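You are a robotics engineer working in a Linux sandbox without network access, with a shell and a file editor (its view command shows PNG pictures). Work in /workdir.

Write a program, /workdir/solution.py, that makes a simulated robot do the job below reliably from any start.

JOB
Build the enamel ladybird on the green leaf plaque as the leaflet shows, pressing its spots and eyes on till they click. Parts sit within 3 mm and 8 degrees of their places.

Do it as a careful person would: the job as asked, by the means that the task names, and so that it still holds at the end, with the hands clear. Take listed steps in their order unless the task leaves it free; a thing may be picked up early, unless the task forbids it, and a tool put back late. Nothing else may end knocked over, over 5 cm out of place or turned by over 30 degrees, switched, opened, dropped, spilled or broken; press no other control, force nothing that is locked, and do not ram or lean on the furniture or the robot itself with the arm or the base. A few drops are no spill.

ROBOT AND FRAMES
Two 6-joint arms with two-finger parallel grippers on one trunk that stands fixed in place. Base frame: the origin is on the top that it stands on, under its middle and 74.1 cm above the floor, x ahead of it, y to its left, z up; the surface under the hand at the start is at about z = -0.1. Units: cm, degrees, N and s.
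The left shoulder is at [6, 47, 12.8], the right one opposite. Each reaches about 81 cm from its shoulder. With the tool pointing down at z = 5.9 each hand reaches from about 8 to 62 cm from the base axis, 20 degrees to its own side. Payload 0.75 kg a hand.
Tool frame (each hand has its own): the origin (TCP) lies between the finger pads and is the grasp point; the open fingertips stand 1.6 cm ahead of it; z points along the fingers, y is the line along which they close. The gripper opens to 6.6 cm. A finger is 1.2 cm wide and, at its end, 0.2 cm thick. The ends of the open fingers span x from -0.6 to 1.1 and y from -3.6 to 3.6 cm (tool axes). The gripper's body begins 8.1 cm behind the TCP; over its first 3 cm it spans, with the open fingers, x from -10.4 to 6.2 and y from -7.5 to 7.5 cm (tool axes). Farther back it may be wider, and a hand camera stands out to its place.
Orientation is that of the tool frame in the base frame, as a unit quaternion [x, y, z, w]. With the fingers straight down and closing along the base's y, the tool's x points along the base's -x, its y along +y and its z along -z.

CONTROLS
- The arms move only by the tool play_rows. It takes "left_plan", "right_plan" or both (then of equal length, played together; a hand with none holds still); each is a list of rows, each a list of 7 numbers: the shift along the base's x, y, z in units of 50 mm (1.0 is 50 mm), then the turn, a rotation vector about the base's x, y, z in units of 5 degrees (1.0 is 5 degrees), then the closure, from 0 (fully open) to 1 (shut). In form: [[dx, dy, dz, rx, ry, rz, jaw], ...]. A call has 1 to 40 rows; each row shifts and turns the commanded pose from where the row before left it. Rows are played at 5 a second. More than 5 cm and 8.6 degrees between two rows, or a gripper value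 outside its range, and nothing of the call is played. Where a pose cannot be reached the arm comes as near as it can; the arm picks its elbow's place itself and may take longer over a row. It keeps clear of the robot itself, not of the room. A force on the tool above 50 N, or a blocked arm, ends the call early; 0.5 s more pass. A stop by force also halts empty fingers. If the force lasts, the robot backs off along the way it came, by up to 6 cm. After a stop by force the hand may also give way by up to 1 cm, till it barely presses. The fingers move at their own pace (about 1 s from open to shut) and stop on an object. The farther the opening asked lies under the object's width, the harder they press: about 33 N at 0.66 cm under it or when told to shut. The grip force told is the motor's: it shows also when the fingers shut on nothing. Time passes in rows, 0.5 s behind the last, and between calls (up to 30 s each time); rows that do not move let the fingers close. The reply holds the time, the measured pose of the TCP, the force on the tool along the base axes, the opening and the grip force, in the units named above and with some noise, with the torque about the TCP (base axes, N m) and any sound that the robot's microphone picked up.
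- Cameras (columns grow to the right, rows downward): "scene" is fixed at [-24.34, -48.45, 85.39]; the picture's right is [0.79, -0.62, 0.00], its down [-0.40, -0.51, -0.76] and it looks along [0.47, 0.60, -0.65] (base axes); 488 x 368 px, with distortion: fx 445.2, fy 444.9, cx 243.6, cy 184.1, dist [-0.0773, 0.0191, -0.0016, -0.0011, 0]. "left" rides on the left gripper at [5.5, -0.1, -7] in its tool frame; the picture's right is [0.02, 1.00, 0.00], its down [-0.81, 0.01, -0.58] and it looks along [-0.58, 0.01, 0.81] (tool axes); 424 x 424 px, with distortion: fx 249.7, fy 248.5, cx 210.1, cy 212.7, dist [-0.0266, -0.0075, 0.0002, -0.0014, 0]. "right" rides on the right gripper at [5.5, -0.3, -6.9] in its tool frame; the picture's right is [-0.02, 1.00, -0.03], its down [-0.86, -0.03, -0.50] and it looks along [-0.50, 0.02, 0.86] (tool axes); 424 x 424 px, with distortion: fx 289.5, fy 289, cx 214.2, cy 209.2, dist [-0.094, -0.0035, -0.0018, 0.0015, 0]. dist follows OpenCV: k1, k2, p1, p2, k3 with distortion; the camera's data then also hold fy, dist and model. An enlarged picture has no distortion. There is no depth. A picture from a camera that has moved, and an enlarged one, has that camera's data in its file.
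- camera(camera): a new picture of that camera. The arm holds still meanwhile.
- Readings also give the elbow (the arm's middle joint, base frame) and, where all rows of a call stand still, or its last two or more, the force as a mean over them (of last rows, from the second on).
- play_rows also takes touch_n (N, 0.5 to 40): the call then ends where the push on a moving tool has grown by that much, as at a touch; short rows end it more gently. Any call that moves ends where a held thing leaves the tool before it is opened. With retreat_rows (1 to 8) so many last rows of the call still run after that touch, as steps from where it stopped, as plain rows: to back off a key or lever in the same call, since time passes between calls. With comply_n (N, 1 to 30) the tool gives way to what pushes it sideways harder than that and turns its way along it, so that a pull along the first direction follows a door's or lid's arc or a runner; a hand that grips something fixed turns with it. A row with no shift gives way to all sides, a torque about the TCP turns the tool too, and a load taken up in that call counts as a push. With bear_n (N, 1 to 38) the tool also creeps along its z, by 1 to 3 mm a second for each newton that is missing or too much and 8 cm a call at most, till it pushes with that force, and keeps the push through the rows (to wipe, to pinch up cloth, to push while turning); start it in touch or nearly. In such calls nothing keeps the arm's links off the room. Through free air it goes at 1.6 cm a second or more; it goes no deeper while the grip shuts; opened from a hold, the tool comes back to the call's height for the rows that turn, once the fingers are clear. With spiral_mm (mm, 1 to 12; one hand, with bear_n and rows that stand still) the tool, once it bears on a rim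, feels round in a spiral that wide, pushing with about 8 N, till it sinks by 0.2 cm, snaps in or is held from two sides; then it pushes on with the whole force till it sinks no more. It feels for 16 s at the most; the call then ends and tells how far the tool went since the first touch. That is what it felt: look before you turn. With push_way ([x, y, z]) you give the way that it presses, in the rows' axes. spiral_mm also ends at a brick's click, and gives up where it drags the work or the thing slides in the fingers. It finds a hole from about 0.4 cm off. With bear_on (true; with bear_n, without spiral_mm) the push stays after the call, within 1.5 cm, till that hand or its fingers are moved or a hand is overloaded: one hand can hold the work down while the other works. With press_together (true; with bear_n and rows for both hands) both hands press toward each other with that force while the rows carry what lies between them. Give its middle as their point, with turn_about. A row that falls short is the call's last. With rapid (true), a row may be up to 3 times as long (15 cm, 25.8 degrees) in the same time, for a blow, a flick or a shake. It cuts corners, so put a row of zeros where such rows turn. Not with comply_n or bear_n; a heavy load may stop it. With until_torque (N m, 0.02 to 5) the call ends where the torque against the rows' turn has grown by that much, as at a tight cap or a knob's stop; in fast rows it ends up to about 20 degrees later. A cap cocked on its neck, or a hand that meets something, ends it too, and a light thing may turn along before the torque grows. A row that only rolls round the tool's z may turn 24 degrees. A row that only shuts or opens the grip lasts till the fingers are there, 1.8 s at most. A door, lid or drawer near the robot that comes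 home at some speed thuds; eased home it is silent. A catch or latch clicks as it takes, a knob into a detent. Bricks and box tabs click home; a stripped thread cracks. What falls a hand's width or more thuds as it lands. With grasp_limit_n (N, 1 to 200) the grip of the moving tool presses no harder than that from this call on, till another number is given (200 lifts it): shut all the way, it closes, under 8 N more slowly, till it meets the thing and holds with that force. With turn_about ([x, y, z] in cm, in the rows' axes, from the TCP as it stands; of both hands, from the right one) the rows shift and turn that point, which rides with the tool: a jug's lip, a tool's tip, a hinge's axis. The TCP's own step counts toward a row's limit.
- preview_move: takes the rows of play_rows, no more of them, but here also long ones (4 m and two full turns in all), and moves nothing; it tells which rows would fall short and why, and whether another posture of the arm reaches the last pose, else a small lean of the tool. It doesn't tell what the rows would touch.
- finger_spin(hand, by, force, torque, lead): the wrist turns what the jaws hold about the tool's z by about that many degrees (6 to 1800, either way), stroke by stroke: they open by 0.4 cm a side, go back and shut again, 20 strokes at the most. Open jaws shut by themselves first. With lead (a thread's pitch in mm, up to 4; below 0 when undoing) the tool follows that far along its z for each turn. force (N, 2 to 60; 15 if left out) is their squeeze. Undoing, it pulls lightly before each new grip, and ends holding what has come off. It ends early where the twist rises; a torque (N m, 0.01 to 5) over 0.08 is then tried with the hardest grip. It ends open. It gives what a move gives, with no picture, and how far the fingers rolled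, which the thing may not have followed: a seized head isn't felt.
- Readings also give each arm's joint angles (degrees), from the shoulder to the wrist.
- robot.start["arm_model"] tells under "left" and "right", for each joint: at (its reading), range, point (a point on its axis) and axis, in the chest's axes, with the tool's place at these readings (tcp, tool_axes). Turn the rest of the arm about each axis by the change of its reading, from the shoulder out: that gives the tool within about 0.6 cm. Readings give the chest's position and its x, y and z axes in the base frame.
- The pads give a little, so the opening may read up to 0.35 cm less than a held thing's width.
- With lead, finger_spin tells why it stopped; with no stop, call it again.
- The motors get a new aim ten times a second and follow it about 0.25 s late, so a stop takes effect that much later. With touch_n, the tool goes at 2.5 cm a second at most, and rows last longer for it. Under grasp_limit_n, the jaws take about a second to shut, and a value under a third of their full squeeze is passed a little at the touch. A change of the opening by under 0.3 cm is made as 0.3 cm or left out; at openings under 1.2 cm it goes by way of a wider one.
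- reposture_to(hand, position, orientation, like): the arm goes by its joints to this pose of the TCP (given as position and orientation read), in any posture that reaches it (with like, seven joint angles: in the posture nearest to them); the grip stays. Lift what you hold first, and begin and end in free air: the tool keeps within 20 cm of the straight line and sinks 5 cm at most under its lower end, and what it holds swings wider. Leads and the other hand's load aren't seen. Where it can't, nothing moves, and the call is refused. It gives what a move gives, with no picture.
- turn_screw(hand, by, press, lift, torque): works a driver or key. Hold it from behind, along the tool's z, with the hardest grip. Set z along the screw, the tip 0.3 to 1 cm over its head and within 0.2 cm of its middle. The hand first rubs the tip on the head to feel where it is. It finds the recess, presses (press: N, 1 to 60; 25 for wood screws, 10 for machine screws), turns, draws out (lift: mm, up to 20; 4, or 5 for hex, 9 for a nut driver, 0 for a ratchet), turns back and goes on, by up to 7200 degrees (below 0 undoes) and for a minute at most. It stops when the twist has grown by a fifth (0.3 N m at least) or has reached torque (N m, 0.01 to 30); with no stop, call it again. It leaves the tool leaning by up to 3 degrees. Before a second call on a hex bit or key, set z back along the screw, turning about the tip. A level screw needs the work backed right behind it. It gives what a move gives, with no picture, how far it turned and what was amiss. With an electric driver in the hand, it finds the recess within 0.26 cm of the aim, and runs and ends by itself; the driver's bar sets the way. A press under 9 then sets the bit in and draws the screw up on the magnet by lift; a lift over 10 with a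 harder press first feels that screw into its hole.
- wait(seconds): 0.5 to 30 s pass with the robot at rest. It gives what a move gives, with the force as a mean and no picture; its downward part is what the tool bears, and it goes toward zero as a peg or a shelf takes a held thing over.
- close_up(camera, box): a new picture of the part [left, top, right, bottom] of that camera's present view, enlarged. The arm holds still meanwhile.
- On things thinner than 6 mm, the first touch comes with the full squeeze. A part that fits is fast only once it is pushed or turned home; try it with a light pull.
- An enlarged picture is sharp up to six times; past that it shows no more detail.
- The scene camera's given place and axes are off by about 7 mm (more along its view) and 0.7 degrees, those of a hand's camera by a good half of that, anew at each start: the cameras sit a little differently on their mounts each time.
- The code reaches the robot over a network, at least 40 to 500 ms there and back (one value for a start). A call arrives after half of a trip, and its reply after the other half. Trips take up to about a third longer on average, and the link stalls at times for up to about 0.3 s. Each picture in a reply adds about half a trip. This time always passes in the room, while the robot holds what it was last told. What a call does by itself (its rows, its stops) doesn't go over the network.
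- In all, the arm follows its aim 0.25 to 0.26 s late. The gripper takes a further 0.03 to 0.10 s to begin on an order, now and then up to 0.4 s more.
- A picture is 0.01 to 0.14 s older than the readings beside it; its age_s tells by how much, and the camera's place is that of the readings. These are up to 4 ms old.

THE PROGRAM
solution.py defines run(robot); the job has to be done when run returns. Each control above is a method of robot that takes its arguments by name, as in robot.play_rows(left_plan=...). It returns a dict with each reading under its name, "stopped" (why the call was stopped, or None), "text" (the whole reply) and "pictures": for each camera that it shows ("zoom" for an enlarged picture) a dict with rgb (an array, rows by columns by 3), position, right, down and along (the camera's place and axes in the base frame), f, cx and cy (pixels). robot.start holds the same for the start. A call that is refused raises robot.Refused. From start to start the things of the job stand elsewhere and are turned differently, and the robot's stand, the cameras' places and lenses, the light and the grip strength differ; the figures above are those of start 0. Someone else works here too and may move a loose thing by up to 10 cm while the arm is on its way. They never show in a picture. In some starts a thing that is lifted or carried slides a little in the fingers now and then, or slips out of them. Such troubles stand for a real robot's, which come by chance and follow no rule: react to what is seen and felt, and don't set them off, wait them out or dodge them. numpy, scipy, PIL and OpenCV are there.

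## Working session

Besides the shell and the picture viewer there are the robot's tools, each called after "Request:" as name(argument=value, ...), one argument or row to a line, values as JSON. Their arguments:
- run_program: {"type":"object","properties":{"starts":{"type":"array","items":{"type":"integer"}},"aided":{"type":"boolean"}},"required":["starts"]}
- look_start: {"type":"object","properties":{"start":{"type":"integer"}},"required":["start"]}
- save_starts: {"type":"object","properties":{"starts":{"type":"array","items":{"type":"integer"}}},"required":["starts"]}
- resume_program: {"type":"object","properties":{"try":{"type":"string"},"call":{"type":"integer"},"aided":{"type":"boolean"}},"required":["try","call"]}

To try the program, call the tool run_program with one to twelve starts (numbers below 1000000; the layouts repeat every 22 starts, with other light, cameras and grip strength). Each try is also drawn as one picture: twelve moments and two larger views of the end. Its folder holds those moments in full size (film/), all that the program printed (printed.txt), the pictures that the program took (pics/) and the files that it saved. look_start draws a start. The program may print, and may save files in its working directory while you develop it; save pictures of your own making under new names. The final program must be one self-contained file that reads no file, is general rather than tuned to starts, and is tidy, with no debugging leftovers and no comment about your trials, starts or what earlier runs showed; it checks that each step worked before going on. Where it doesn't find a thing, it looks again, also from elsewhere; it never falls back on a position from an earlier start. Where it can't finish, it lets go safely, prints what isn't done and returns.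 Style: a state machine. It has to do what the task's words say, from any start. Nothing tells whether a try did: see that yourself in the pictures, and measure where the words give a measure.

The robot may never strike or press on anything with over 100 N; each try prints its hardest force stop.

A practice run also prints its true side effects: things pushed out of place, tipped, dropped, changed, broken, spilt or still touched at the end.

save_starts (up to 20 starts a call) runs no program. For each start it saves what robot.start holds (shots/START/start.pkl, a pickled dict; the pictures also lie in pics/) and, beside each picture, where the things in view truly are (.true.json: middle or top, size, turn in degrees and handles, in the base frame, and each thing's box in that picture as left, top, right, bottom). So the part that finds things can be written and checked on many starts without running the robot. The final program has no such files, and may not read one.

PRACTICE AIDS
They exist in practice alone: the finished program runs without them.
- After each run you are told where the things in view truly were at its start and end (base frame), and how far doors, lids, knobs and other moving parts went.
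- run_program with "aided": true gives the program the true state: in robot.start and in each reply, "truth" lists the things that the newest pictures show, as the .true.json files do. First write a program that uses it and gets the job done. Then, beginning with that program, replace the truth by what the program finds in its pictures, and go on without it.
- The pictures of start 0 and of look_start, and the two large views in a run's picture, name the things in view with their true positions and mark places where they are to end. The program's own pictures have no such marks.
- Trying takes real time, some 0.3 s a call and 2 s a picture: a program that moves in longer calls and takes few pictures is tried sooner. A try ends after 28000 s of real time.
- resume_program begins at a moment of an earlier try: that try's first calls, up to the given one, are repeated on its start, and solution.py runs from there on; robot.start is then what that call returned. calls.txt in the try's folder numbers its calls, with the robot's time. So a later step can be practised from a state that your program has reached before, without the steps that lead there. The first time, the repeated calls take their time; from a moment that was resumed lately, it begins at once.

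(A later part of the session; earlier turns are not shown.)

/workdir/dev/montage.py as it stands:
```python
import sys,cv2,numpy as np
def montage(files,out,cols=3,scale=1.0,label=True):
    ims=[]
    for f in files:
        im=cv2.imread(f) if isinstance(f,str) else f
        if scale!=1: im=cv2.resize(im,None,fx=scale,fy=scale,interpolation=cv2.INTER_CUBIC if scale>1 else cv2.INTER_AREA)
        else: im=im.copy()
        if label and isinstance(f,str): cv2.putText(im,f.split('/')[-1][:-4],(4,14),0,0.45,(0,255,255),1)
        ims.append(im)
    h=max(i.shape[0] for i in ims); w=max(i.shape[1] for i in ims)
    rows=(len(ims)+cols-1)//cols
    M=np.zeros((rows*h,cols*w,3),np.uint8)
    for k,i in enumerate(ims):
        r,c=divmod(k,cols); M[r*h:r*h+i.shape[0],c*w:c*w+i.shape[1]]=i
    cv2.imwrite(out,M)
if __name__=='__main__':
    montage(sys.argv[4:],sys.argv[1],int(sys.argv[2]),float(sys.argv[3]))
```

```bash
cd /workdir && cat src/50_calibration.py src/60_finding.py src/65_boards.py
```

```text
# ---------------------------------------------------------------- calibration on the plaque

def on_plane(picture, pixels, z):
    """Where the rays through these pixels meet the level z."""
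    rays = picture.ray(pixels) @ picture.camera[:3, :3].T
    eye = picture.camera[:3, 3]
    return eye + rays * (z - eye[2]) / np.minimum(rays[..., 2:], -0.05)


def sight(solids, picture, placed, spread, screens=(), slack=0.0, blur=0.12):
    """Fits all six freedoms of the solids' pose in one picture."""
    fit = Fit(solids, [picture], lambda x: [placed @ pose(x[:3], x[3:])], spread, [screens], slack, blur)
    fit.placed = fit.place(fit.x)[0]
    return fit


def sight_fingers(pictures, mount):
    """Fits the hand's pose before its camera to pictures of the fingers at several openings."""
    def place(x):
        return [inv(mount) @ pose(x[:3], x[3:6]) @ np.diag([1.0, side, 1, 1])
                @ pose((0, picture.opening / 2 + 0.06 + x[6], 0)) for picture in pictures for side in (1, -1)]

    tips = [finger(pictures[0].opening / 2 + 0.06, side, 3.0) for side in (1, -1)]
    mount = inv(sight(tips, pictures[0], inv(mount), (0.6, 0.6, 0.6, 0.01, 0.01, 0.01), (), 1.3, 0.25).placed)
    fit = Fit([finger(0, 1, 3.0)], [picture for picture in pictures for _ in range(2)], place,
              (1, 1, 1, 0.3, 0.3, 0.3, 0.1), blur=0.2)
    fit.placed = inv(mount) @ pose(fit.x[:3], fit.x[3:6])
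    fit.information = inv(inv(fit.information)[:6, :6] + np.diag([0.01] * 3 + [3] * 3) ** 2)
    return fit


def plaque_guesses(picture, table):
    """Poses of the green ovals of about the leaf's size."""
    colour = cv2.GaussianBlur(picture.rgb, (0, 0), 1.0) + 12.0
    red, green, blue = np.moveaxis(colour / np.median(colour / colour[..., 1:2], (0, 1)), 2, 0)
    greenness = np.log(green / red) * (green > blue)
    for least in (0.3, 0.15, 0.45):
        mask = cv2.morphologyEx((greenness > least).astype(np.uint8), cv2.MORPH_OPEN, np.ones((5, 5)))
        for contour in cv2.findContours(mask, cv2.RETR_EXTERNAL, cv2.CHAIN_APPROX_SIMPLE)[0]:
            outline = on_plane(picture, cv2.convexHull(contour)[:, 0], table + LEAF_TOP)[:, :2]
            m = cv2.moments(outline.astype(np.float32))
            if not 280 < m["m00"] < 700:
                continue
            inside = cv2.fillConvexPoly(np.zeros_like(mask), cv2.convexHull(contour), 1)
            gold = cv2.morphologyEx(inside * (greenness < 0.05) * (red > 1.15 * blue), cv2.MORPH_OPEN, np.ones((7, 7)))
            if gold.sum() < 50:
                continue
            body = on_plane(picture, np.argwhere(gold)[:, ::-1], table + BODY_TOP)[:, :2]
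            axis = np.linalg.eigh(np.cov(body.T))[1][:, 1]
            for half in (0, 180):
                yield flat(m["m10"] / m["m00"], m["m01"] / m["m00"], table,
                           np.degrees(np.arctan2(axis[1], axis[0])) + half)


def search_plaque(picture, table, size):
    """The best fit of the plaque anywhere in the picture, or None."""
    best = None
    for guess in plaque_guesses(picture, table):
        fit = sight(PLAQUE, picture, inv(picture.camera) @ guess @ scaling(size),
                    (2, 2, 3, 4, 4, 8), [picture.fingers], 1.5, 0.8)
        fit = sight(PLAQUE, picture, fit.placed, (2, 2, 3, 4, 4, 8), [picture.fingers], 0, 0.4)
        if fit.support > (best.support if best else 0.5) and fit.count > 100:
            best = fit
    return best


class Calibration:
    """Joint offsets and camera mounts of both arms, with the table's height and the kit's size.

    They are solved from sightings of the plaque and of each hand's own fingers.
    """

    ARM_SPREAD = [0.7, 1, 1, 3, 3, 3, 0.6, 0.6, 0.6, 0.4, 0.4, 0.4]

    def __init__(self, arms):
        self.arms, self.sightings = arms, []
        self.x = np.r_[np.zeros(24), 0.0, 1.0]
        self.expected = self.x.copy()
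        self.spread = np.r_[self.ARM_SPREAD * 2, 0.8, 0.05]

    table = property(lambda self: self.x[24])
    size = property(lambda self: self.x[25])
    plaque = property(lambda self: flat(*self.x[-3:-1], self.table, self.x[-1]))

    def _own(self, x, arm):
        own = x[12 * self.arms.index(arm):][:12]
        return own[:6], arm.told_mount @ pose(own[6:9], own[9:])

    def new_place(self, plaque):
        """Later sightings are of the plaque in a new place."""
        place = [*plaque[:2, 3], yaw_of(plaque)]
        self.x, self.expected = np.r_[self.x, place], np.r_[self.expected, place]
        self.spread = np.r_[self.spread, 30, 30, 90]

    def add_fingers(self, arm, fit):
        self._add(lambda x: self._own(x, arm)[1] @ fit.placed, fit)

    def add_plaque(self, arm, picture, fit):
        seen, at = scaling(1 / norm(fit.placed[:3, 0])) @ fit.placed, len(self.x) - 3

        def error(x):
            offsets, mount = self._own(x, arm)
            plaque = flat(x[at], x[at + 1], x[24], x[at + 2]) @ scaling(x[25])
            return inv(plaque) @ arm.chain.forward(picture.angles + offsets) @ mount @ scaling(x[25]) @ seen

        self._add(error, fit)

    def _add(self, error, fit):
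        floor = np.diag([0.015] * 3 + [0.03] * 3) ** 2
        self.sightings.append((error, np.linalg.cholesky(inv(inv(fit.information) + floor)).T))
        for tolerance in (1e4, 60, 25):
            misses = self._misses(self.x)
            rows = np.stack([(self._misses(self.x + step) - misses).ravel()
                             for step in np.eye(len(self.x)) * 1e-4], -1) / 1e-4
            weights = np.repeat(1 / (1 + (misses ** 2).sum(1) / tolerance), 6)
            prior = self.spread ** -2
            self.x = self.x - np.linalg.solve((rows.T * weights) @ rows + np.diag(prior),
                                              (rows.T * weights) @ misses.ravel() + prior * (self.x - self.expected))
        for arm in self.arms:
            arm.offsets, arm.mount = self._own(self.x, arm)

    def _misses(self, x):
        return np.array([root @ gap(np.eye(4), error(x)) for error, root in self.sightings])


def viewpoint(arm, target, distance, turn):
    """The hand's pose, turned so, from which the camera has the target clear of the fingers."""
    camera = pose(turn=turn) @ arm.mount
    return pose(target - apply(camera, rot((19, 0, 0)) @ [0, 0, distance]), turn)


def varied_postures(arm, target, count):
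    """Postures with a view of the target that differ as much as they can."""
    chance, postures = np.random.default_rng(0), []
    for _ in range(3000):
        turn = rot([*chance.uniform(-32, 32, 2), 0]) @ rot((0, 0, chance.uniform(-180, 180)))
        hand = viewpoint(arm, target, chance.uniform(20, 42), turn)
        sightline = (hand @ arm.mount)[:3, 3] - target
        if hand[2, 3] > target[2] + 12 and sightline[2] > 0.72 * norm(sightline) \
                and apply(hand, GRIPPER)[:, 0].max() < target[0] + 14 and tilt_of(hand) < 36:
            joints = arm.chain.solve(hand)
            if joints is not None and abs(joints[3]) < 50:
                postures.append(joints)
                if len(postures) == 70:
                    break
    chosen = [arm.joints]
    for _ in range(min(count, len(postures))):
        chosen.append(max(postures, key=lambda joints: norm((joints - chosen) * [2, 2, 1.5, 1, 1, 0.4]).min()))
    return sorted(chosen[1:], key=lambda joints: joints[5])


# ---------------------------------------------------------------- finding parts

CELLS = 5       # per cm, in a picture's plan view
WAYS = 24       # directions of an edge's normal


def silhouette(solids, picture, placed):
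    mask = np.zeros(picture.rgb.shape[:2], np.uint8)
    for solid in solids:
        pixels = picture.project(apply(placed, solid.points)).clip(-9000, 9000)
        cv2.fillConvexPoly(mask, cv2.convexHull(np.round(pixels * 8).astype(np.int32)), 1, shift=3)
    return mask


class PlanView:
    """A picture's edges as seen from above, sorted by their direction."""

    def __init__(self, picture, z, middle, half):
        self.z, self.corner = z, np.asarray(middle)[:2] - half
        count = int(2 * half * CELLS)
        self.xy = np.dstack(np.mgrid[:count, :count]) / CELLS + self.corner
        toward = picture.camera[:2, 3] - self.xy
        (low, _), (high, self.shown) = (self._edges(picture, height) for height in (z, z + 1))
        self.shown &= norm(toward) < 1.35 * (picture.camera[2, 3] - z)
        self.answers = []
        for k, normal in enumerate(circle(0, 0, 1, WAYS)):
            k %= WAYS // 2
            answer = np.maximum(high[k], low[k] * (toward @ normal > 0))
            self.answers.append(np.pad(cv2.blur(cv2.dilate(answer, np.ones((2, 2))), (2, 2), anchor=(0, 0)), 8 * CELLS))

    def _edges(self, picture, z):
        pixels = picture.project(apply(inv(picture.camera), np.dstack([self.xy, np.full(self.xy.shape[:2], z)])))
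        fingers = cv2.dilate(silhouette(picture.fingers[0], picture, picture.fingers[1]), np.ones((17, 17)))
        shown = picture.shows(pixels) & (picture.sample(pixels.clip(-9, 999), fingers) == 0)
        fine = picture.f / (picture.camera[2, 3] - z) / CELLS
        tone = picture.sample(pixels.clip(-9, 999), cv2.GaussianBlur(picture.tone, (0, 0), 0.3 * fine))
        gx, gy = cv2.Sobel(tone, -1, 0, 1) / 4, cv2.Sobel(tone, -1, 1, 0) / 4
        xx, yy, xy = (gx * gx).sum(2), (gy * gy).sum(2), (gx * gy).sum(2)
        whole = xx + yy + 1e-3
        strength = whole / (whole + 400) * shown
        return [((c * c * xx + s * s * yy + 2 * c * s * xy) / whole) ** 4 * strength
                for c, s in circle(0, 0, 1, WAYS)[:WAYS // 2].astype(np.float32)], shown

    def matches(self, kind, size, least=0.55):
        """Poses where the kind's outline lies on edges, the best first."""
        yaws = [0] if kind.round else np.arange(0, 360, 7.5)
        every = 1 + len(kind.rim) // 60
        best, best_yaw = np.zeros((2, *self.shown.shape), np.float32)
        count = len(best)
        for yaw in yaws:
            turn = rot((0, 0, yaw))[:2, :2]
            cells = np.round((kind.rim[::every] - kind.middle[:2]) @ turn.T * size * CELLS).astype(int) + 8 * CELLS
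            ways = np.round(np.arctan2(*(kind.normals[::every] @ turn.T).T[::-1]) / 2 / np.pi * WAYS).astype(int)
            score = sum(self.answers[k][i:i + count, j:j + count] for k, (i, j) in zip(ways, cells)) / len(cells)
            best_yaw[score > best] = yaw
            best = np.maximum(best, score)
        peaks = np.argwhere((best >= cv2.dilate(best, np.ones((7, 7)))) & (best > least) & self.shown)
        return [(best[i, j], flat(*self.xy[i, j], self.z, best_yaw[i, j]) @ pose(-size * kind.middle * [1, 1, 0]))
                for i, j in sorted(peaks, key=lambda peak: -best[tuple(peak)])]


def fit_lying(kind, size, pictures, guess, slack=0.0, blur=0.25):
    """Fits a part that lies flat; the fit's pose is in the base frame."""
    middle = pose(kind.middle * size)

    def where(x):
        return guess @ middle @ flat(*x) @ inv(middle)

    fit = Fit(kind.solids, pictures, lambda x: [inv(p.camera) @ where(x) @ scaling(size) for p in pictures],
              (1, 1, 0.03, 0.01 if kind.round else 10), [[p.fingers] for p in pictures], slack, blur)
    fit.pose = where(fit.x)
    return fit


def has_colour(kind, picture, placed, cast):
    """Whether the picture has the kind's colour there; cast is the table's colour to that camera."""
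    mask = silhouette(kind.solids, picture, placed)
    free = silhouette(picture.fingers[0], picture, picture.fingers[1]) == 0
    away = cv2.distanceTransform(1 - mask, cv2.DIST_L2, 3) * placed[2, 3] / picture.f
    around = picture.rgb[free & (away > 0.3) & (away < 1.2)] + 10.0
    inside = picture.rgb[free & (cv2.erode(mask, np.ones((3, 3))) > 0)] + 10.0
    if min(len(around), len(inside)) < 5:
        return False
    dark, light = np.percentile(inside.max(1), (15, 80)) / np.percentile(around.max(1), 70)
    red, green, blue = np.log(inside / cast).T
    redness, yellowness = np.median(red - green), np.median((red + green) / 2 - blue)
    grey = abs(redness) < 0.15 and yellowness < 0.12
    return {"red": redness > 0.3, "gold": yellowness > 0.12 and -0.05 < redness < 0.4,
            "black": grey and dark < 0.75, "white": grey and light > 0.9}[kind.colour]


class Part:
    """A loose part, and how well it matched."""

    def __init__(self, kind, where, size, score):
        self.kind, self.pose, self.size, self.score = kind, where, size, score

    @property
    def placed(self):
        return self.pose @ scaling(self.size)

    @property
    def middle(self):
        return apply(self.placed, self.kind.middle)

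    @property
    def solids(self):
        return [solid.at(self.placed) for solid in self.kind.solids]

    def overlaps(self, solids):
        core = level(self.kind.rim - 0.25 * self.kind.normals, 0.5)
        return clearance(solids, apply(self.placed, np.vstack([core, self.kind.middle]))) < 0


def find_parts(picture, kinds, size, z, middle, cast):
    """The parts of these kinds that lie flat on the level z, around a point."""
    view, parts = PlanView(picture, z, middle, 18), []
    for kind in kinds:
        for score, guess in view.matches(kind, size)[:24]:
            if has_colour(kind, picture, inv(picture.camera) @ guess @ scaling(size), cast):
                middle = pose(kind.middle * size)
                fit = max((fit_lying(kind, size, [picture], guess @ middle @ flat(0, 0, 0, half) @ inv(middle))
                           for half in ((0, 180) if kind in (LEG, FEELER) else (0,))), key=lambda fit: fit.support)
                if score + fit.support > 1.45:
                    parts.append(Part(kind, fit.pose, size, score + fit.support))
    return parts


def distinct(parts, solids):
    """The best matches that lie neither in each other nor in these solids."""
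    kept, solids = [], list(solids)
    for part in sorted(parts, key=lambda part: 0.2 * part.kind.round - part.score):
        if not part.overlaps(solids) and not any(other.overlaps(part.solids) for other in kept):
            kept.append(part)
            solids += part.solids
    return kept


def standing_points(pictures, z):
    """Printed marks well above the table, located from pairs of pictures."""
    sift = cv2.SIFT_create(contrastThreshold=0.02)
    marks = []
    for picture in pictures:
        keys, codes = sift.detectAndCompute(cv2.cvtColor(picture.rgb, cv2.COLOR_RGB2GRAY), None)
        if len(keys):
            rays = picture.ray([key.pt for key in keys]) @ picture.camera[:3, :3].T
            marks.append((picture.camera[:3, 3], rays / norm(rays)[:, None], codes))
    points = [np.empty((0, 3))]
    for (eye, rays, codes), (other, other_rays, other_codes) in itertools.combinations(marks, 2):
        pairs = [m for m in cv2.BFMatcher(crossCheck=True).match(codes, other_codes) if m.distance < 220]
        a, b = rays[[m.queryIdx for m in pairs]], other_rays[[m.trainIdx for m in pairs]]
        across = np.cross(a, b)
        sine = norm(across) + 1e-9
        depth = (np.cross(other - eye, b) * across).sum(1) / sine ** 2
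        good = (sine > 0.12) & (abs(across @ (other - eye)) < 0.2 * sine) & (depth > 14) & (depth < 70)
        points.append((eye + a * depth[:, None])[good])
    points = np.vstack(points)
    return points[points[:, 2] > z + 4]


def boards(points, z):
    """Leaning boards, such as the leaflet, that bear these marks: each as a solid with what is behind it."""
    chance, found = np.random.default_rng(0), []
    while len(points) > 25:
        best = np.zeros(len(points), bool)
        for a, b, c in points[chance.integers(len(points), size=(600, 3))]:
            normal = np.cross(b - a, c - a)
            if norm(normal) > 10 and abs(normal[2]) < 0.7 * norm(normal):
                on = (abs((points - a) @ normal) < 0.5 * norm(normal)) & (norm(points - a) < 35)
                best = on if on.sum() > best.sum() else best
        if best.sum() < 25:
            break
        middle = points[best].mean(0)
        normal = np.linalg.svd(points[best] - middle, full_matrices=False)[2][2]
        normal *= np.sign(normal[:2] @ middle[:2])
        frame = flat(*middle, np.degrees(np.arctan2(normal[1], normal[0])))
        local = apply(inv(frame), points[abs((points - middle) @ normal) < 0.7])
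        across = np.sort(local[:, 1])
        across = max(np.split(across, np.flatnonzero(np.diff(across) > 10) + 1), key=len)
        slope, low, high = -normal[2] / norm(normal[:2]), z - middle[2], np.percentile(local[:, 2], 98) + 4
        found.append(Solid(np.vstack([level(box(slope * h, max(slope * high, slope * low) + 2, across[0] - 3, across[-1] + 3), h)
                                      for h in (low, high)])).at(frame))
        points = points[(found[-1].distance(points) > 3) & ~best]
    return found
```

```bash
cd /workdir && cat src/70_bench.py dev/trace.py dev/lib.py
```

```text
# ---------------------------------------------------------------- the bench and the ways to move on it

CARRY = 7.5         # height of the fingertips over the table between places
ROOMY = 1.4         # how much wider than a part the fingers open to take it
LET_GO = 0.7        # and to let it go


class Bench:
    """What is known of the table and the things on it."""

    def __init__(self, robot):
        self.left, self.right = self.arms = [Arm(robot, "left"), Arm(robot, "right")]
        self.table, self.size, self.plaque = 0.0, 1.0, None
        self.loose, self.seated, self.casts = [], [], {}
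        self.clutter = np.empty((0, 2))
        self.fixed = [lathe(0, 0, [(5.8, -2), (5.8, 7)], 12), lathe(0, 0, [(3.5, 0), (3.5, 90)], 12)]
        for arm in self.arms:
            x, y, _ = arm.chain.shoulder
            self.fixed += [prism(box(x - 20, x + 9.9, y - 10.4, y + 10.4), -2, 1.0),
                           lathe(x, y, [(8, 0), (8, 7), (5.5, 9), (5.5, 17)], 12)]

    @property
    def placed(self):
        """Takes the plaque's own frame into the base frame."""
        return self.plaque @ scaling(self.size)

    @property
    def built(self):
        return PLAQUE + [solid for seat in self.seated for solid in seat.solids]

    def sized(self, t):
        """A pose from the kit's drawings, at this kit's size."""
        return pose(t[:3, 3] * self.size, t[:3, :3])

    def things(self, but=None):
        """All solids on the table, in the base frame."""
        return ([solid.at(self.placed) for solid in self.built] + self.fixed
                + [solid for part in self.loose if part is not but for solid in part.solids])

    def room(self, hand):
        return clearance(self.fixed, apply(hand, np.vstack([GRIPPER, (0, 3.6, 0), (0, -3.6, 0)])))

    def travel(self, arm, target):
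        """Takes the hand through free air, drawing it in where something stands in the way."""
        for other in self.arms:
            if other is not arm and abs(other.hand[1, 3] - other.chain.shoulder[1]) > 8 \
                    and abs(target[1, 3] - arm.chain.shoulder[1]) > 8:
                self.park(other)
        if arm.hand[2, 3] < self.table + CARRY - 1.5:
            arm.lift(self.table + CARRY - arm.hand[2, 3])
        goal, options = arm.chain.solve(target), []
        needed = min(3, self.room(arm.hand), self.room(target)) - 0.3
        for drawn_in in (0, 0.35, 0.7, 1):
            route = arm.chain.route(arm.joints, goal, drawn_in)
            options.append((min(self.room(arm.chain.forward(joints)) for joints in route), drawn_in, route))
            if options[-1][0] > needed:
                break
        return arm.swing(max(options)[2])

    def park(self, arm):
        self.travel(arm, flat(28, 0.95 * arm.chain.shoulder[1], 22, 0))

    def hover(self, hand):
        return raised(hand, self.table + CARRY - hand[2, 3])

    def view(self, point, distance, radius, aside=(0, 0)):
        """A picture of what lies round a point, from about above it or that far aside; None if no camera gets there."""
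        options = []
        for arm in self.arms:
            for yaw, lean in itertools.product(range(-180, 180, 30), (15, 0, -15)):
                hand = viewpoint(arm, point, distance, rot((0, 0, yaw)) @ rot((0, lean, 0)))
                joints = arm.chain.solve(hand)
                if joints is not None and abs(joints[3]) < 60 and self.room(hand) > 3.5:
                    off = norm((hand @ arm.mount)[:2, 3] - point[:2] - aside) / distance
                    options.append((max(off, 0.2) + abs(joints - arm.joints).max() / 900
                                    + abs(arm.chain.stretch(hand) - 42) / 100, len(options), arm, hand))
        if not options:
            return None
        *_, arm, hand = min(options)
        self.travel(arm, hand)
        if arm.jaw:
            arm.open_to(FULL_OPENING)
        return arm.look(level(circle(*point[:2], radius), point[2]), 1.0)

    def scan(self, point, kinds, aside=(0, 0)):
        """Looks at a patch of the table and notes the parts and other things on it."""
        picture = self.view(np.append(point[:2], self.table), 36, 13.5, aside)
        if picture is None:
            return
        cast = self.casts[picture.side]
        found = find_parts(picture, kinds, self.size, self.table, point, cast)
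        self.loose = distinct(self.loose + found, [solid.at(self.placed) for solid in self.built] + self.fixed)

    def strain(self, arm, hand, opening, things, least=0.1):
        """How awkward it is to grip or let go in this pose; infinite where it cannot be done."""
        joints = arm.chain.solve(hand)
        if joints is None or arm.chain.solve(self.hover(hand)) is None:
            return np.inf
        body = min(clearance(self.fixed, apply(t, GRIPPER)) for t in (hand, self.hover(hand)))
        tips = clearance(things, apply(hand, finger_points(opening)), 1.0)
        if body < 0.8 or tips < least:
            return np.inf
        return (0.4 * max(arm.chain.stretch(hand) - 52, 0) + 0.06 * tilt_of(hand) + 0.05 * max(35 - joints[4], 0)
                + 0.2 * max(abs(joints[5]) - 158, 0) + max(3 - body, 0) + 6 * max(least + 0.4 - tips, 0))

    def grips(self, kind):
        """The hand's poses on a part, each with how much it is disliked."""
        for turn in range(0, 360, 30 if kind.round else 180):
            for lean in (0, 12, -12, 24, -24):
                grip = self.sized(kind.grip) @ flat(0, 0, 0.25 + 0.004 * abs(lean), turn) @ pose(turn=(0, lean, 0))
                yield grip @ pose((0, 0, -0.25)), 1.0 * (kind in (LEG, FEELER) and turn > 0)

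    def takings(self, arm, part):
        """The ways for an arm to take a loose part: (strain, grip), the easiest first."""
        things, opening = self.things(part), min(part.kind.width * self.size + ROOMY, FULL_OPENING)
        ways = [(dislike + self.strain(arm, part.pose @ grip, opening, things), grip)
                for grip, dislike in self.grips(part.kind)]
        return sorted((way for way in ways if way[0] < np.inf), key=lambda way: way[0])

    def fitting(self, seat, grip):
        """The easiest way to bring a part so gripped to its seat: (strain, its pose on the plaque)."""
        kind = seat.kind
        things = [solid.at(self.placed) for other in self.seated if other.kind.round for solid in other.solids]
        ways = []
        for turn in range(0, 360, 30 if kind.round else 360):
            where = self.sized(seat.pose) @ flat(0, 0, 0, turn)
            hand = self.plaque @ where @ grip
            ways.append((self.strain(self.left, hand, kind.width * self.size + LET_GO, things)
                         + abs(wrap(yaw_of(hand) + 30)) / 400, where))
        return min(ways, key=lambda way: way[0])

    def free_place(self, arm, part, grip, yaw):
        """A free place, easy for both this arm and the left one, to lay a part on at about that yaw."""
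        kind, things = part.kind, self.things(part)
        low = [solid for solid in things if solid.points[:, 2].min() < self.table + 0.5]
        spots = [(x, y) for x in np.arange(12, 46, 2.0) for y in np.arange(-8, 50, 2.0)]
        spots.sort(key=lambda xy: max(abs(norm(xy - each.chain.shoulder[:2]) - 36) for each in (arm, self.left)))
        best = (np.inf, None)
        for (x, y), turn in itertools.product(spots, (0, 30, -30, 60, -60, 90, -90)):
            where = flat(x, y, self.table, yaw + turn) @ pose(-self.size * kind.middle * [1, 1, 0])
            if max(each.chain.stretch(where @ grip) for each in (arm, self.left)) > FULL_STRETCH + 9:
                continue
            rim = apply(where @ scaling(self.size), level(kind.rim[::3], 0.6))
            if clearance(low, rim) < 2.2 or (norm(self.clutter[:, None] - rim[:, :2]) < 2.2).any():
                continue
            upright = min(self.strain(self.left, where @ self.sized(kind.grip) @ flat(0, 0, 0, half), FULL_OPENING, [])
                          for half in (0, 180))
            strain = upright + self.strain(arm, where @ grip, kind.width * self.size + LET_GO, things) / 2
            best = min(best, (strain, where), key=lambda way: way[0])
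            if strain < 0.3 + 0.03 * tilt_of(grip):
                break
        return best


# ======== development tracing
import pickle,time,sys,os
np.set_printoptions(precision=2,suppress=True,linewidth=200)
LOG=[]; TR=open('trace.txt','w'); T0=time.time(); os.makedirs('ov',exist_ok=True)
def say(*a): print(*a,file=TR,flush=True)
class Spy:
    def __init__(s,r): s.r=r; s.start=r.start; s.Refused=r.Refused; s.last={}; s.n=0
    def __getattr__(s,n):
        def f(**k):
            s.last=getattr(s.r,n)(**k); s.n+=1
            if s.last.get('stopped'): say('  STOP',s.n,s.last['stopped']); print('STOP',s.n,s.last['stopped'])
            for l in s.last['text'].split('\n'):
                if any(w in l.lower() for w in('sound','click','thud','heard')): say('  SOUND',s.n,l)
            return s.last
        return f
_look=Arm.look
def look(arm,*a,**k):
    p=_look(arm,*a,**k); p.n=arm.robot.n+1; b=JOB.bench
    LOG.append(dict(tag=sys._getframe(1).f_code.co_name,state=STATE,n=p.n,cam=arm.side,f=p.f,cx=p.middle[0]+.5,cy=p.middle[1]+.5,position=p.told[:3,3],right=p.told[:3,0],down=p.told[:3,1],along=p.told[:3,2],
        angles=p.angles,camera=p.camera,opening=arm.opening,mount=arm.mount,truth=arm.robot.last.get('truth'),plaque=b.plaque,size=b.size,table=b.table,
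        seated=[ALL.index(s) for s in b.seated],seat=ALL.index(JOB.seat) if JOB.todo else None,held=JOB.held,grip=JOB.grip,cast=b.casts.get(arm.side),
        kind=JOB.part and JOB.part.kind.name,pose=JOB.part and JOB.part.pose))
    return p
Arm.look=look
ALL=[s for st in STEPS for s in st]; STATE=''
_init=Fit.__init__
def init(fit,*a,**k):
    _init(fit,*a,**k); fr=sys._getframe(1); names=[]
    while fr: names.append(fr.f_code.co_name); fr=fr.f_back
    if 'find_parts' in names or 'search_plaque' in names or 'find_fallen' in names or STATE in('prepare','calibrate'): return
    who=[n for n in names if n not in('sight','fit_lying','<genexpr>','<listcomp>')][0]; p=fit.pictures[0]; T=fit.place(fit.x)[0]
    say(f'  #{p.n} {who} sup {fit.support:.2f}/{fit.count} x',fit.x)
    im=(255*(p.rgb[:,:,::-1]/255.)**.75).astype(np.uint8).copy()
    for u in np.round(p.project(apply(T,outline_samples(fit.solids,T,p,fit.screens[0],5)[0]))).astype(int): im[u[1],u[0]]=(255,255,0)
    cv2.putText(im,f'{p.n} {who} {fit.support:.2f}',(4,14),0,0.5,(0,255,255),1); cv2.imwrite(f'ov/{p.n:04d}{who}.png',im)
Fit.__init__=init
_lower=Arm.lower
def lower(arm,point,goal,gate,*a,**k):
    E=[]; f0=arm.follow
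    def fol(*a,**k):
        E.append(apply(arm.hand,point)-goal); return f0(*a,**k)
    arm.follow=fol; H=arm.hand
    try: r=_lower(arm,point,goal,gate,*a,**k)
    finally: del arm.follow
    E.append(apply(arm.hand,point)-goal)
    say(f'  lower gate {gate:.2f}:',' '.join(f'{norm(e[:2])*100:.0f}@{e[2]*100:.0f}' for e in E),'turned',gap(H,arm.hand)[3:],f'stretch {arm.chain.stretch(arm.hand):.0f}')
    return r
Arm.lower=lower
_push=Arm.push
def push(arm,a,b):
    H=arm.hand; r=_push(arm,a,b); say('  push',b,gap(H,arm.hand),arm.force,arm.opening); return r
Arm.push=push
_open=Arm.open_to
def open_to(arm,w):
    H=arm.hand; _open(arm,w)
    if w==0 or STATE=='release': say(f'  jaws {w:.2f} ->',arm.opening,gap(H,arm.hand))
Arm.open_to=open_to
def traced(name):
    f=getattr(Job,name)
    def g(job):
        global STATE; STATE=name; b=job.bench
        say(f'[{job.robot.n}] {time.time()-T0:.0f}s {name}',(ALL.index(job.seat),job.seat.kind.name) if job.todo else '')
        if name in ODD: print(job.robot.n,name,job.todo and ALL.index(job.seat),end='; ')
        r=f(job)
        if name=='calibrate': say(job.calibration.x,(job.calibration._misses(job.calibration.x)**2).sum(1).round(0))
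        if name in('survey','relocate','search'): say('  ',len(b.fixed)-6,[f'{p.kind.name} {p.middle[0]:.0f},{p.middle[1]:.0f} {p.score:.2f}' for p in sorted(b.loose,key=lambda p:p.kind.name)])
        if name=='choose' and r==job.pick: say('  ',job.arm.side,job.part.middle,f'yaw {yaw_of(job.part.pose@job.grip):.0f} grip {yaw_of(job.grip):.0f} lean {-np.degrees(np.arcsin(job.grip[2,0])):.0f}',None if job.aside is None else job.aside[:2,3])
        return r
    g.__name__=name; setattr(Job,name,g)
USUAL='prepare find_plaque calibrate survey choose pick lay_aside fit press release check finish inspect'.split()
ODD=[n for n,f in vars(Job).items() if callable(f) and n[0]!='_' and n not in USUAL+['run','tried']]
for _n in USUAL+ODD:
    if hasattr(Job,_n): traced(_n)
def tweak(job): pass
def run(robot):
    global JOB
    robot=Spy(robot); JOB=Job(robot); tweak(JOB)
    try: JOB.run()
    finally:
        st=dict(robot.start); st['pictures']={k:{a:b for a,b in v.items() if a!='rgb'} for k,v in st['pictures'].items()}
        pickle.dump({'start':st,'log':LOG},open('log.pkl','wb')); print(f'{time.time()-T0:.0f}s real')
import glob,sys,pickle,time
sys.path.insert(0,'/workdir/dev')
for _f in sorted(glob.glob('/workdir/src/*.py')):
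    exec(compile(open(_f).read(),_f,'exec'))
from montage import montage
np.set_printoptions(precision=3,suppress=True,linewidth=170)
def draw(pic,items,scale=1,text=''):
    im=cv2.resize(pic.rgb[:,:,::-1],None,fx=scale,fy=scale,interpolation=cv2.INTER_CUBIC).copy()
    cols=[(255,0,255),(255,255,0),(0,255,255),(0,0,255)]
    for k,it in enumerate(items):
        solids,placed=it[:2]
        pts,w=outline_samples(solids,placed,pic,it[2] if len(it)>2 else (),spacing=4/scale)
        for u in pic.project(apply(placed,pts)):
            u=np.round((u+.5)*scale-.5).astype(int); im[u[1],u[0]]=cols[k%4]
    if text: cv2.putText(im,text,(4,14),0,0.45,(0,255,255),1)
    return im
def load(run):
    return pickle.load(open(glob.glob(f'/workdir/runs/{run:03d}_*')[0]+'/log.pkl','rb'))
def load(run,start='*'):
    f=glob.glob(f'/workdir/runs/{run:03d}_start{start}')[0]; d=pickle.load(open(f+'/log.pkl','rb')); d['dir']=f
    files=sorted(glob.glob(f+'/pics/*_zoom.png'),key=lambda x:int(x.split('/')[-1].split('_')[0]))
    for r,x in zip([r for r in d['log'] if 'f' in r],files): r['file']=x
    return d
def plot(series,w=600,h=300,text=''):
    im=np.full((h,w,3),255,np.uint8); A=np.vstack([np.c_[x,y] for x,y in series]); lo,hi=A.min(0),A.max(0)+1e-9
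    for (x,y),c in zip(series,[(0,0,0),(0,0,255),(255,0,0),(0,160,0),(200,0,200),(0,160,200)]):
        u=(np.c_[x,y]-lo)/(hi-lo)*[w-20,-(h-30)]+[10,h-10]
        cv2.polylines(im,[u.astype(np.int32)],False,c,1,cv2.LINE_AA)
        for p in u.astype(int): cv2.circle(im,tuple(map(int,p)),2,c,-1)
    cv2.putText(im,f'{text} x {lo[0]:.2f}..{hi[0]:.2f} y {lo[1]:.2f}..{hi[1]:.2f}',(4,14),0,0.45,(0,0,0),1)
    return im
def pics(d,tag,test=lambda r:True,final=True):
    import re
    end=[r for r in d['log'] if r['tag']=='end']; out=[]
    ch={s:Chain(d['start'],s) for s in('left','right')}
    for r in d['log']:
        if 'f' in r and re.search(tag,r['tag']) and test(r):
            p=Picture(r if 'rgb' in r else dict(r,rgb=cv2.imread(r['file'])[:,:,::-1])); p.side=r['cam']; p.n=r.get('n'); p.rec=r; p.angles=r['angles']; p.opening=r['opening']; p.camera=r['camera']; M=r['mount']
            if end and final:
                M=end[0]['mounts'][r['cam']]; p.camera=ch[r['cam']].forward(p.angles+end[0]['offsets'][r['cam']])@M
            p.fingers=(finger_solids(p.opening),inv(M),.12); out.append(p)
    return out
def truth(d):
    T={}
    for r in [d['start']]+d['log']:
        for t in r.get('truth') or []: T[(t['name'],)+tuple(t['centre'][:2])]=t
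    return list(T.values())
```

```bash
cd /workdir && for s in 0 21; do echo == $s; wc -l runs/014_start$s/trace.txt; grep -n -i -E "SOUND|click" runs/014_start$s/trace.txt | cut -c1-200 | head -20; done; grep -n -E "press|push|truth|pull" runs/014_start0/trace.txt | cut -c1-220 | head -90
```

```text
== 0
220 runs/014_start0/trace.txt
90:  SOUND 285 heard: snap
164:  SOUND 439 heard: snap
== 21
234 runs/014_start21/trace.txt
104:  SOUND 327 heard: snap
176:  SOUND 511 heard: snap
52:press
53:   truth [] tip over seat 0.3 [[1.8, 2.8]]
54:  push 3 [ 0.06 -0.02 -0.   -0.05 -0.18  0.3 ] [ 3.5  0.1 15. ] 1.76
55:  push 6 [-0.01  0.01  0.    0.07  0.1   0.01] [-5.   4.8 13.3] 1.76
56:  push 9 [-0.02  0.   -0.01  0.04  0.08  0.  ] [-4.2  4.9 15.5] 1.76
57:  push 12 [-0.   -0.   -0.02 -0.17 -0.24 -0.02] [-2.3  3.7 19.5] 1.76
58:  push 15 [-0.01 -0.   -0.01  0.01  0.01 -0.  ] [-2.6  3.7 20.3] 1.76
59:  push 18 [0. 0. 0. 0. 0. 0.] [-2.2  2.8 24.6] 1.76
60:   truth [] tip over seat 0.26 [[1.8, 2.8]]
83:  push 0 [ 0.02 -0.01  0.04  0.08  0.07  0.07] [-5.1  5.5  8.6] 1.76
84:   truth [] tip over seat -0.32 [[1.8, 2.8]]
87:   truth [] tip over seat 1.13 [[1.8, 2.8]]
88:  push 6 [-0.01  0.02  0.   -0.25 -0.21  0.08] [-2.8  1.7 14. ] 0.0
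89:  push 12 [ 0.01  0.01 -0.01 -0.18  0.02  0.13] [ 1.6 -2.7 20.6] 0.0
91:  push 18 [-0.04  0.02 -0.11 -0.12 -0.01 -0.23] [ 2.2 -3.8 25.2] 0.0
92:  push 24 [ 0.    0.   -0.01  0.05 -0.04  0.03] [ 2.  -2.8 31. ] 0.0
93:  push 30 [ 0.    0.01 -0.    0.01  0.    0.  ] [ 3.  -4.5 34.9] 0.0
94:  push 36 [-0.01  0.01 -0.01 -0.   -0.    0.  ] [ 4.1 -5.1 41.7] 0.0
95:  push 42 [-0.    0.   -0.01  0.    0.   -0.  ] [ 1.7 -2.1 44.5] 0.0
96:   truth [] tip over seat 0.97 [[1.8, 2.8]]
97:  push 0 [-0.03  0.03  0.07  0.11  0.1   0.32] [-2.  -0.6  8.8] 0.0
100:pull
101:  push -3 [ 0.   -0.    0.01  0.03  0.04  0.  ] [-3.   2.9 -1.8] 1.76
102:  push -6 [ 0.   -0.    0.01 -0.   -0.    0.  ] [-9.9  9.1 -5.3] 1.76
103:  push -9 [0. 0. 0. 0. 0. 0.] [-6.7  5.7 -7.1] 1.76
104:  push -12 [ 0.01 -0.01 -0.02  0.    0.   -0.  ] [-5.4  3.3 -6.6] 1.76
105:  push -15 [ 0.27 -0.11  0.16 -0.22 -0.54 -0.08] [-5.1  3.1 -9.9] 1.76
106:   truth [] tip over seat 0.35 [[1.9, 3.0]]
107:  push 0 [ 0.01  0.04 -0.13 -0.01  0.07 -0.1 ] [-5.   5.2  0.5] 1.76
158:press
159:   truth [] tip over seat 0.23 [[1.8, 2.8]]
160:  push 3 [-0.02  0.01  0.01 -0.2  -0.24  0.06] [ 6.3 -4.3 11.9] 1.37
161:  push 6 [-0.04  0.02 -0.01  0.02  0.04 -0.  ] [ 2.1 -1.  11. ] 1.37
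162:  push 9 [-0.01  0.03  0.01  0.    0.    0.13] [ 0.1  0.4 15. ] 1.37
163:  push 12 [-0.    0.01 -0.03 -0.04 -0.03  0.05] [ 2.4 -1.  18.5] 1.37
165:  push 15 [ 0.03 -0.05 -0.1  -0.02 -0.08  0.13] [ 0.7  0.8 18.7] 1.37
166:  push 18 [-0.01  0.01 -0.02 -0.02 -0.03  0.  ] [ 7.1 -5.  24.5] 1.37
167:   truth [] tip over seat 0.09 [[1.8, 2.8]]
190:  push 0 [-0.   -0.01  0.02  0.2   0.2   0.1 ] [-5.7  4.7  3.7] 1.37
191:   truth [] tip over seat -0.11 [[1.8, 2.8]]
194:   truth [] tip over seat 0.88 [[1.8, 2.8]]
195:  push 6 [ 0.02  0.01  0.02 -0.27 -0.41  0.05] [ 6.6 -6.  10.9] 0.0
196:  push 12 [-0.    0.   -0.   -0.26  0.2   0.02] [ 1.5 -3.2 13.7] 0.0
197:  push 18 [-0.02  0.    0.01  0.02  0.04 -0.01] [ 8.1 -6.7 22. ] 0.0
198:  push 24 [-0.01  0.   -0.02 -0.02 -0.02 -0.  ] [-1.4 -0.8 23.9] 0.0
199:  push 30 [-0.01  0.01 -0.    0.01  0.01  0.  ] [-7.2  4.7 28.3] 0.0
200:  push 36 [-0.   -0.   -0.01  0.02 -0.01 -0.07] [ 2.6 -2.5 34.7] 0.0
201:  push 42 [-0.01  0.01 -0.01  0.01  0.02  0.  ] [10.7 -9.8 43.8] 0.0
202:   truth [] tip over seat 0.82 [[1.8, 2.8]]
203:  push 0 [0.02 0.02 0.12 0.08 0.05 0.05] [ 1.1 -0.6  5.5] 0.0
206:pull
207:  push -3 [0. 0. 0. 0. 0. 0.] [-6.8  6.5 -0.5] 1.37
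208:  push -6 [ 0.   -0.01  0.02  0.02  0.03 -0.  ] [-3.   2.4 -3.2] 1.37
209:  push -9 [ 0.01 -0.   -0.   -0.03 -0.03  0.06] [-1.3  1.9 -4. ] 1.37
210:  push -12 [ 0.02 -0.02  0.   -0.01 -0.06 -0.06] [-1.7  2.4 -6.9] 1.37
211:  push -15 [ 0.03 -0.25  0.13 -0.28 -0.31 -0.15] [-4.2  3.7 -9.3] 1.37
212:   truth [] tip over seat 0.09 [[1.8, 2.9]]
213:  push 0 [ 0.08 -0.04 -0.1  -0.05 -0.26  0.23] [-6.5  5.2  0.8] 1.37
```

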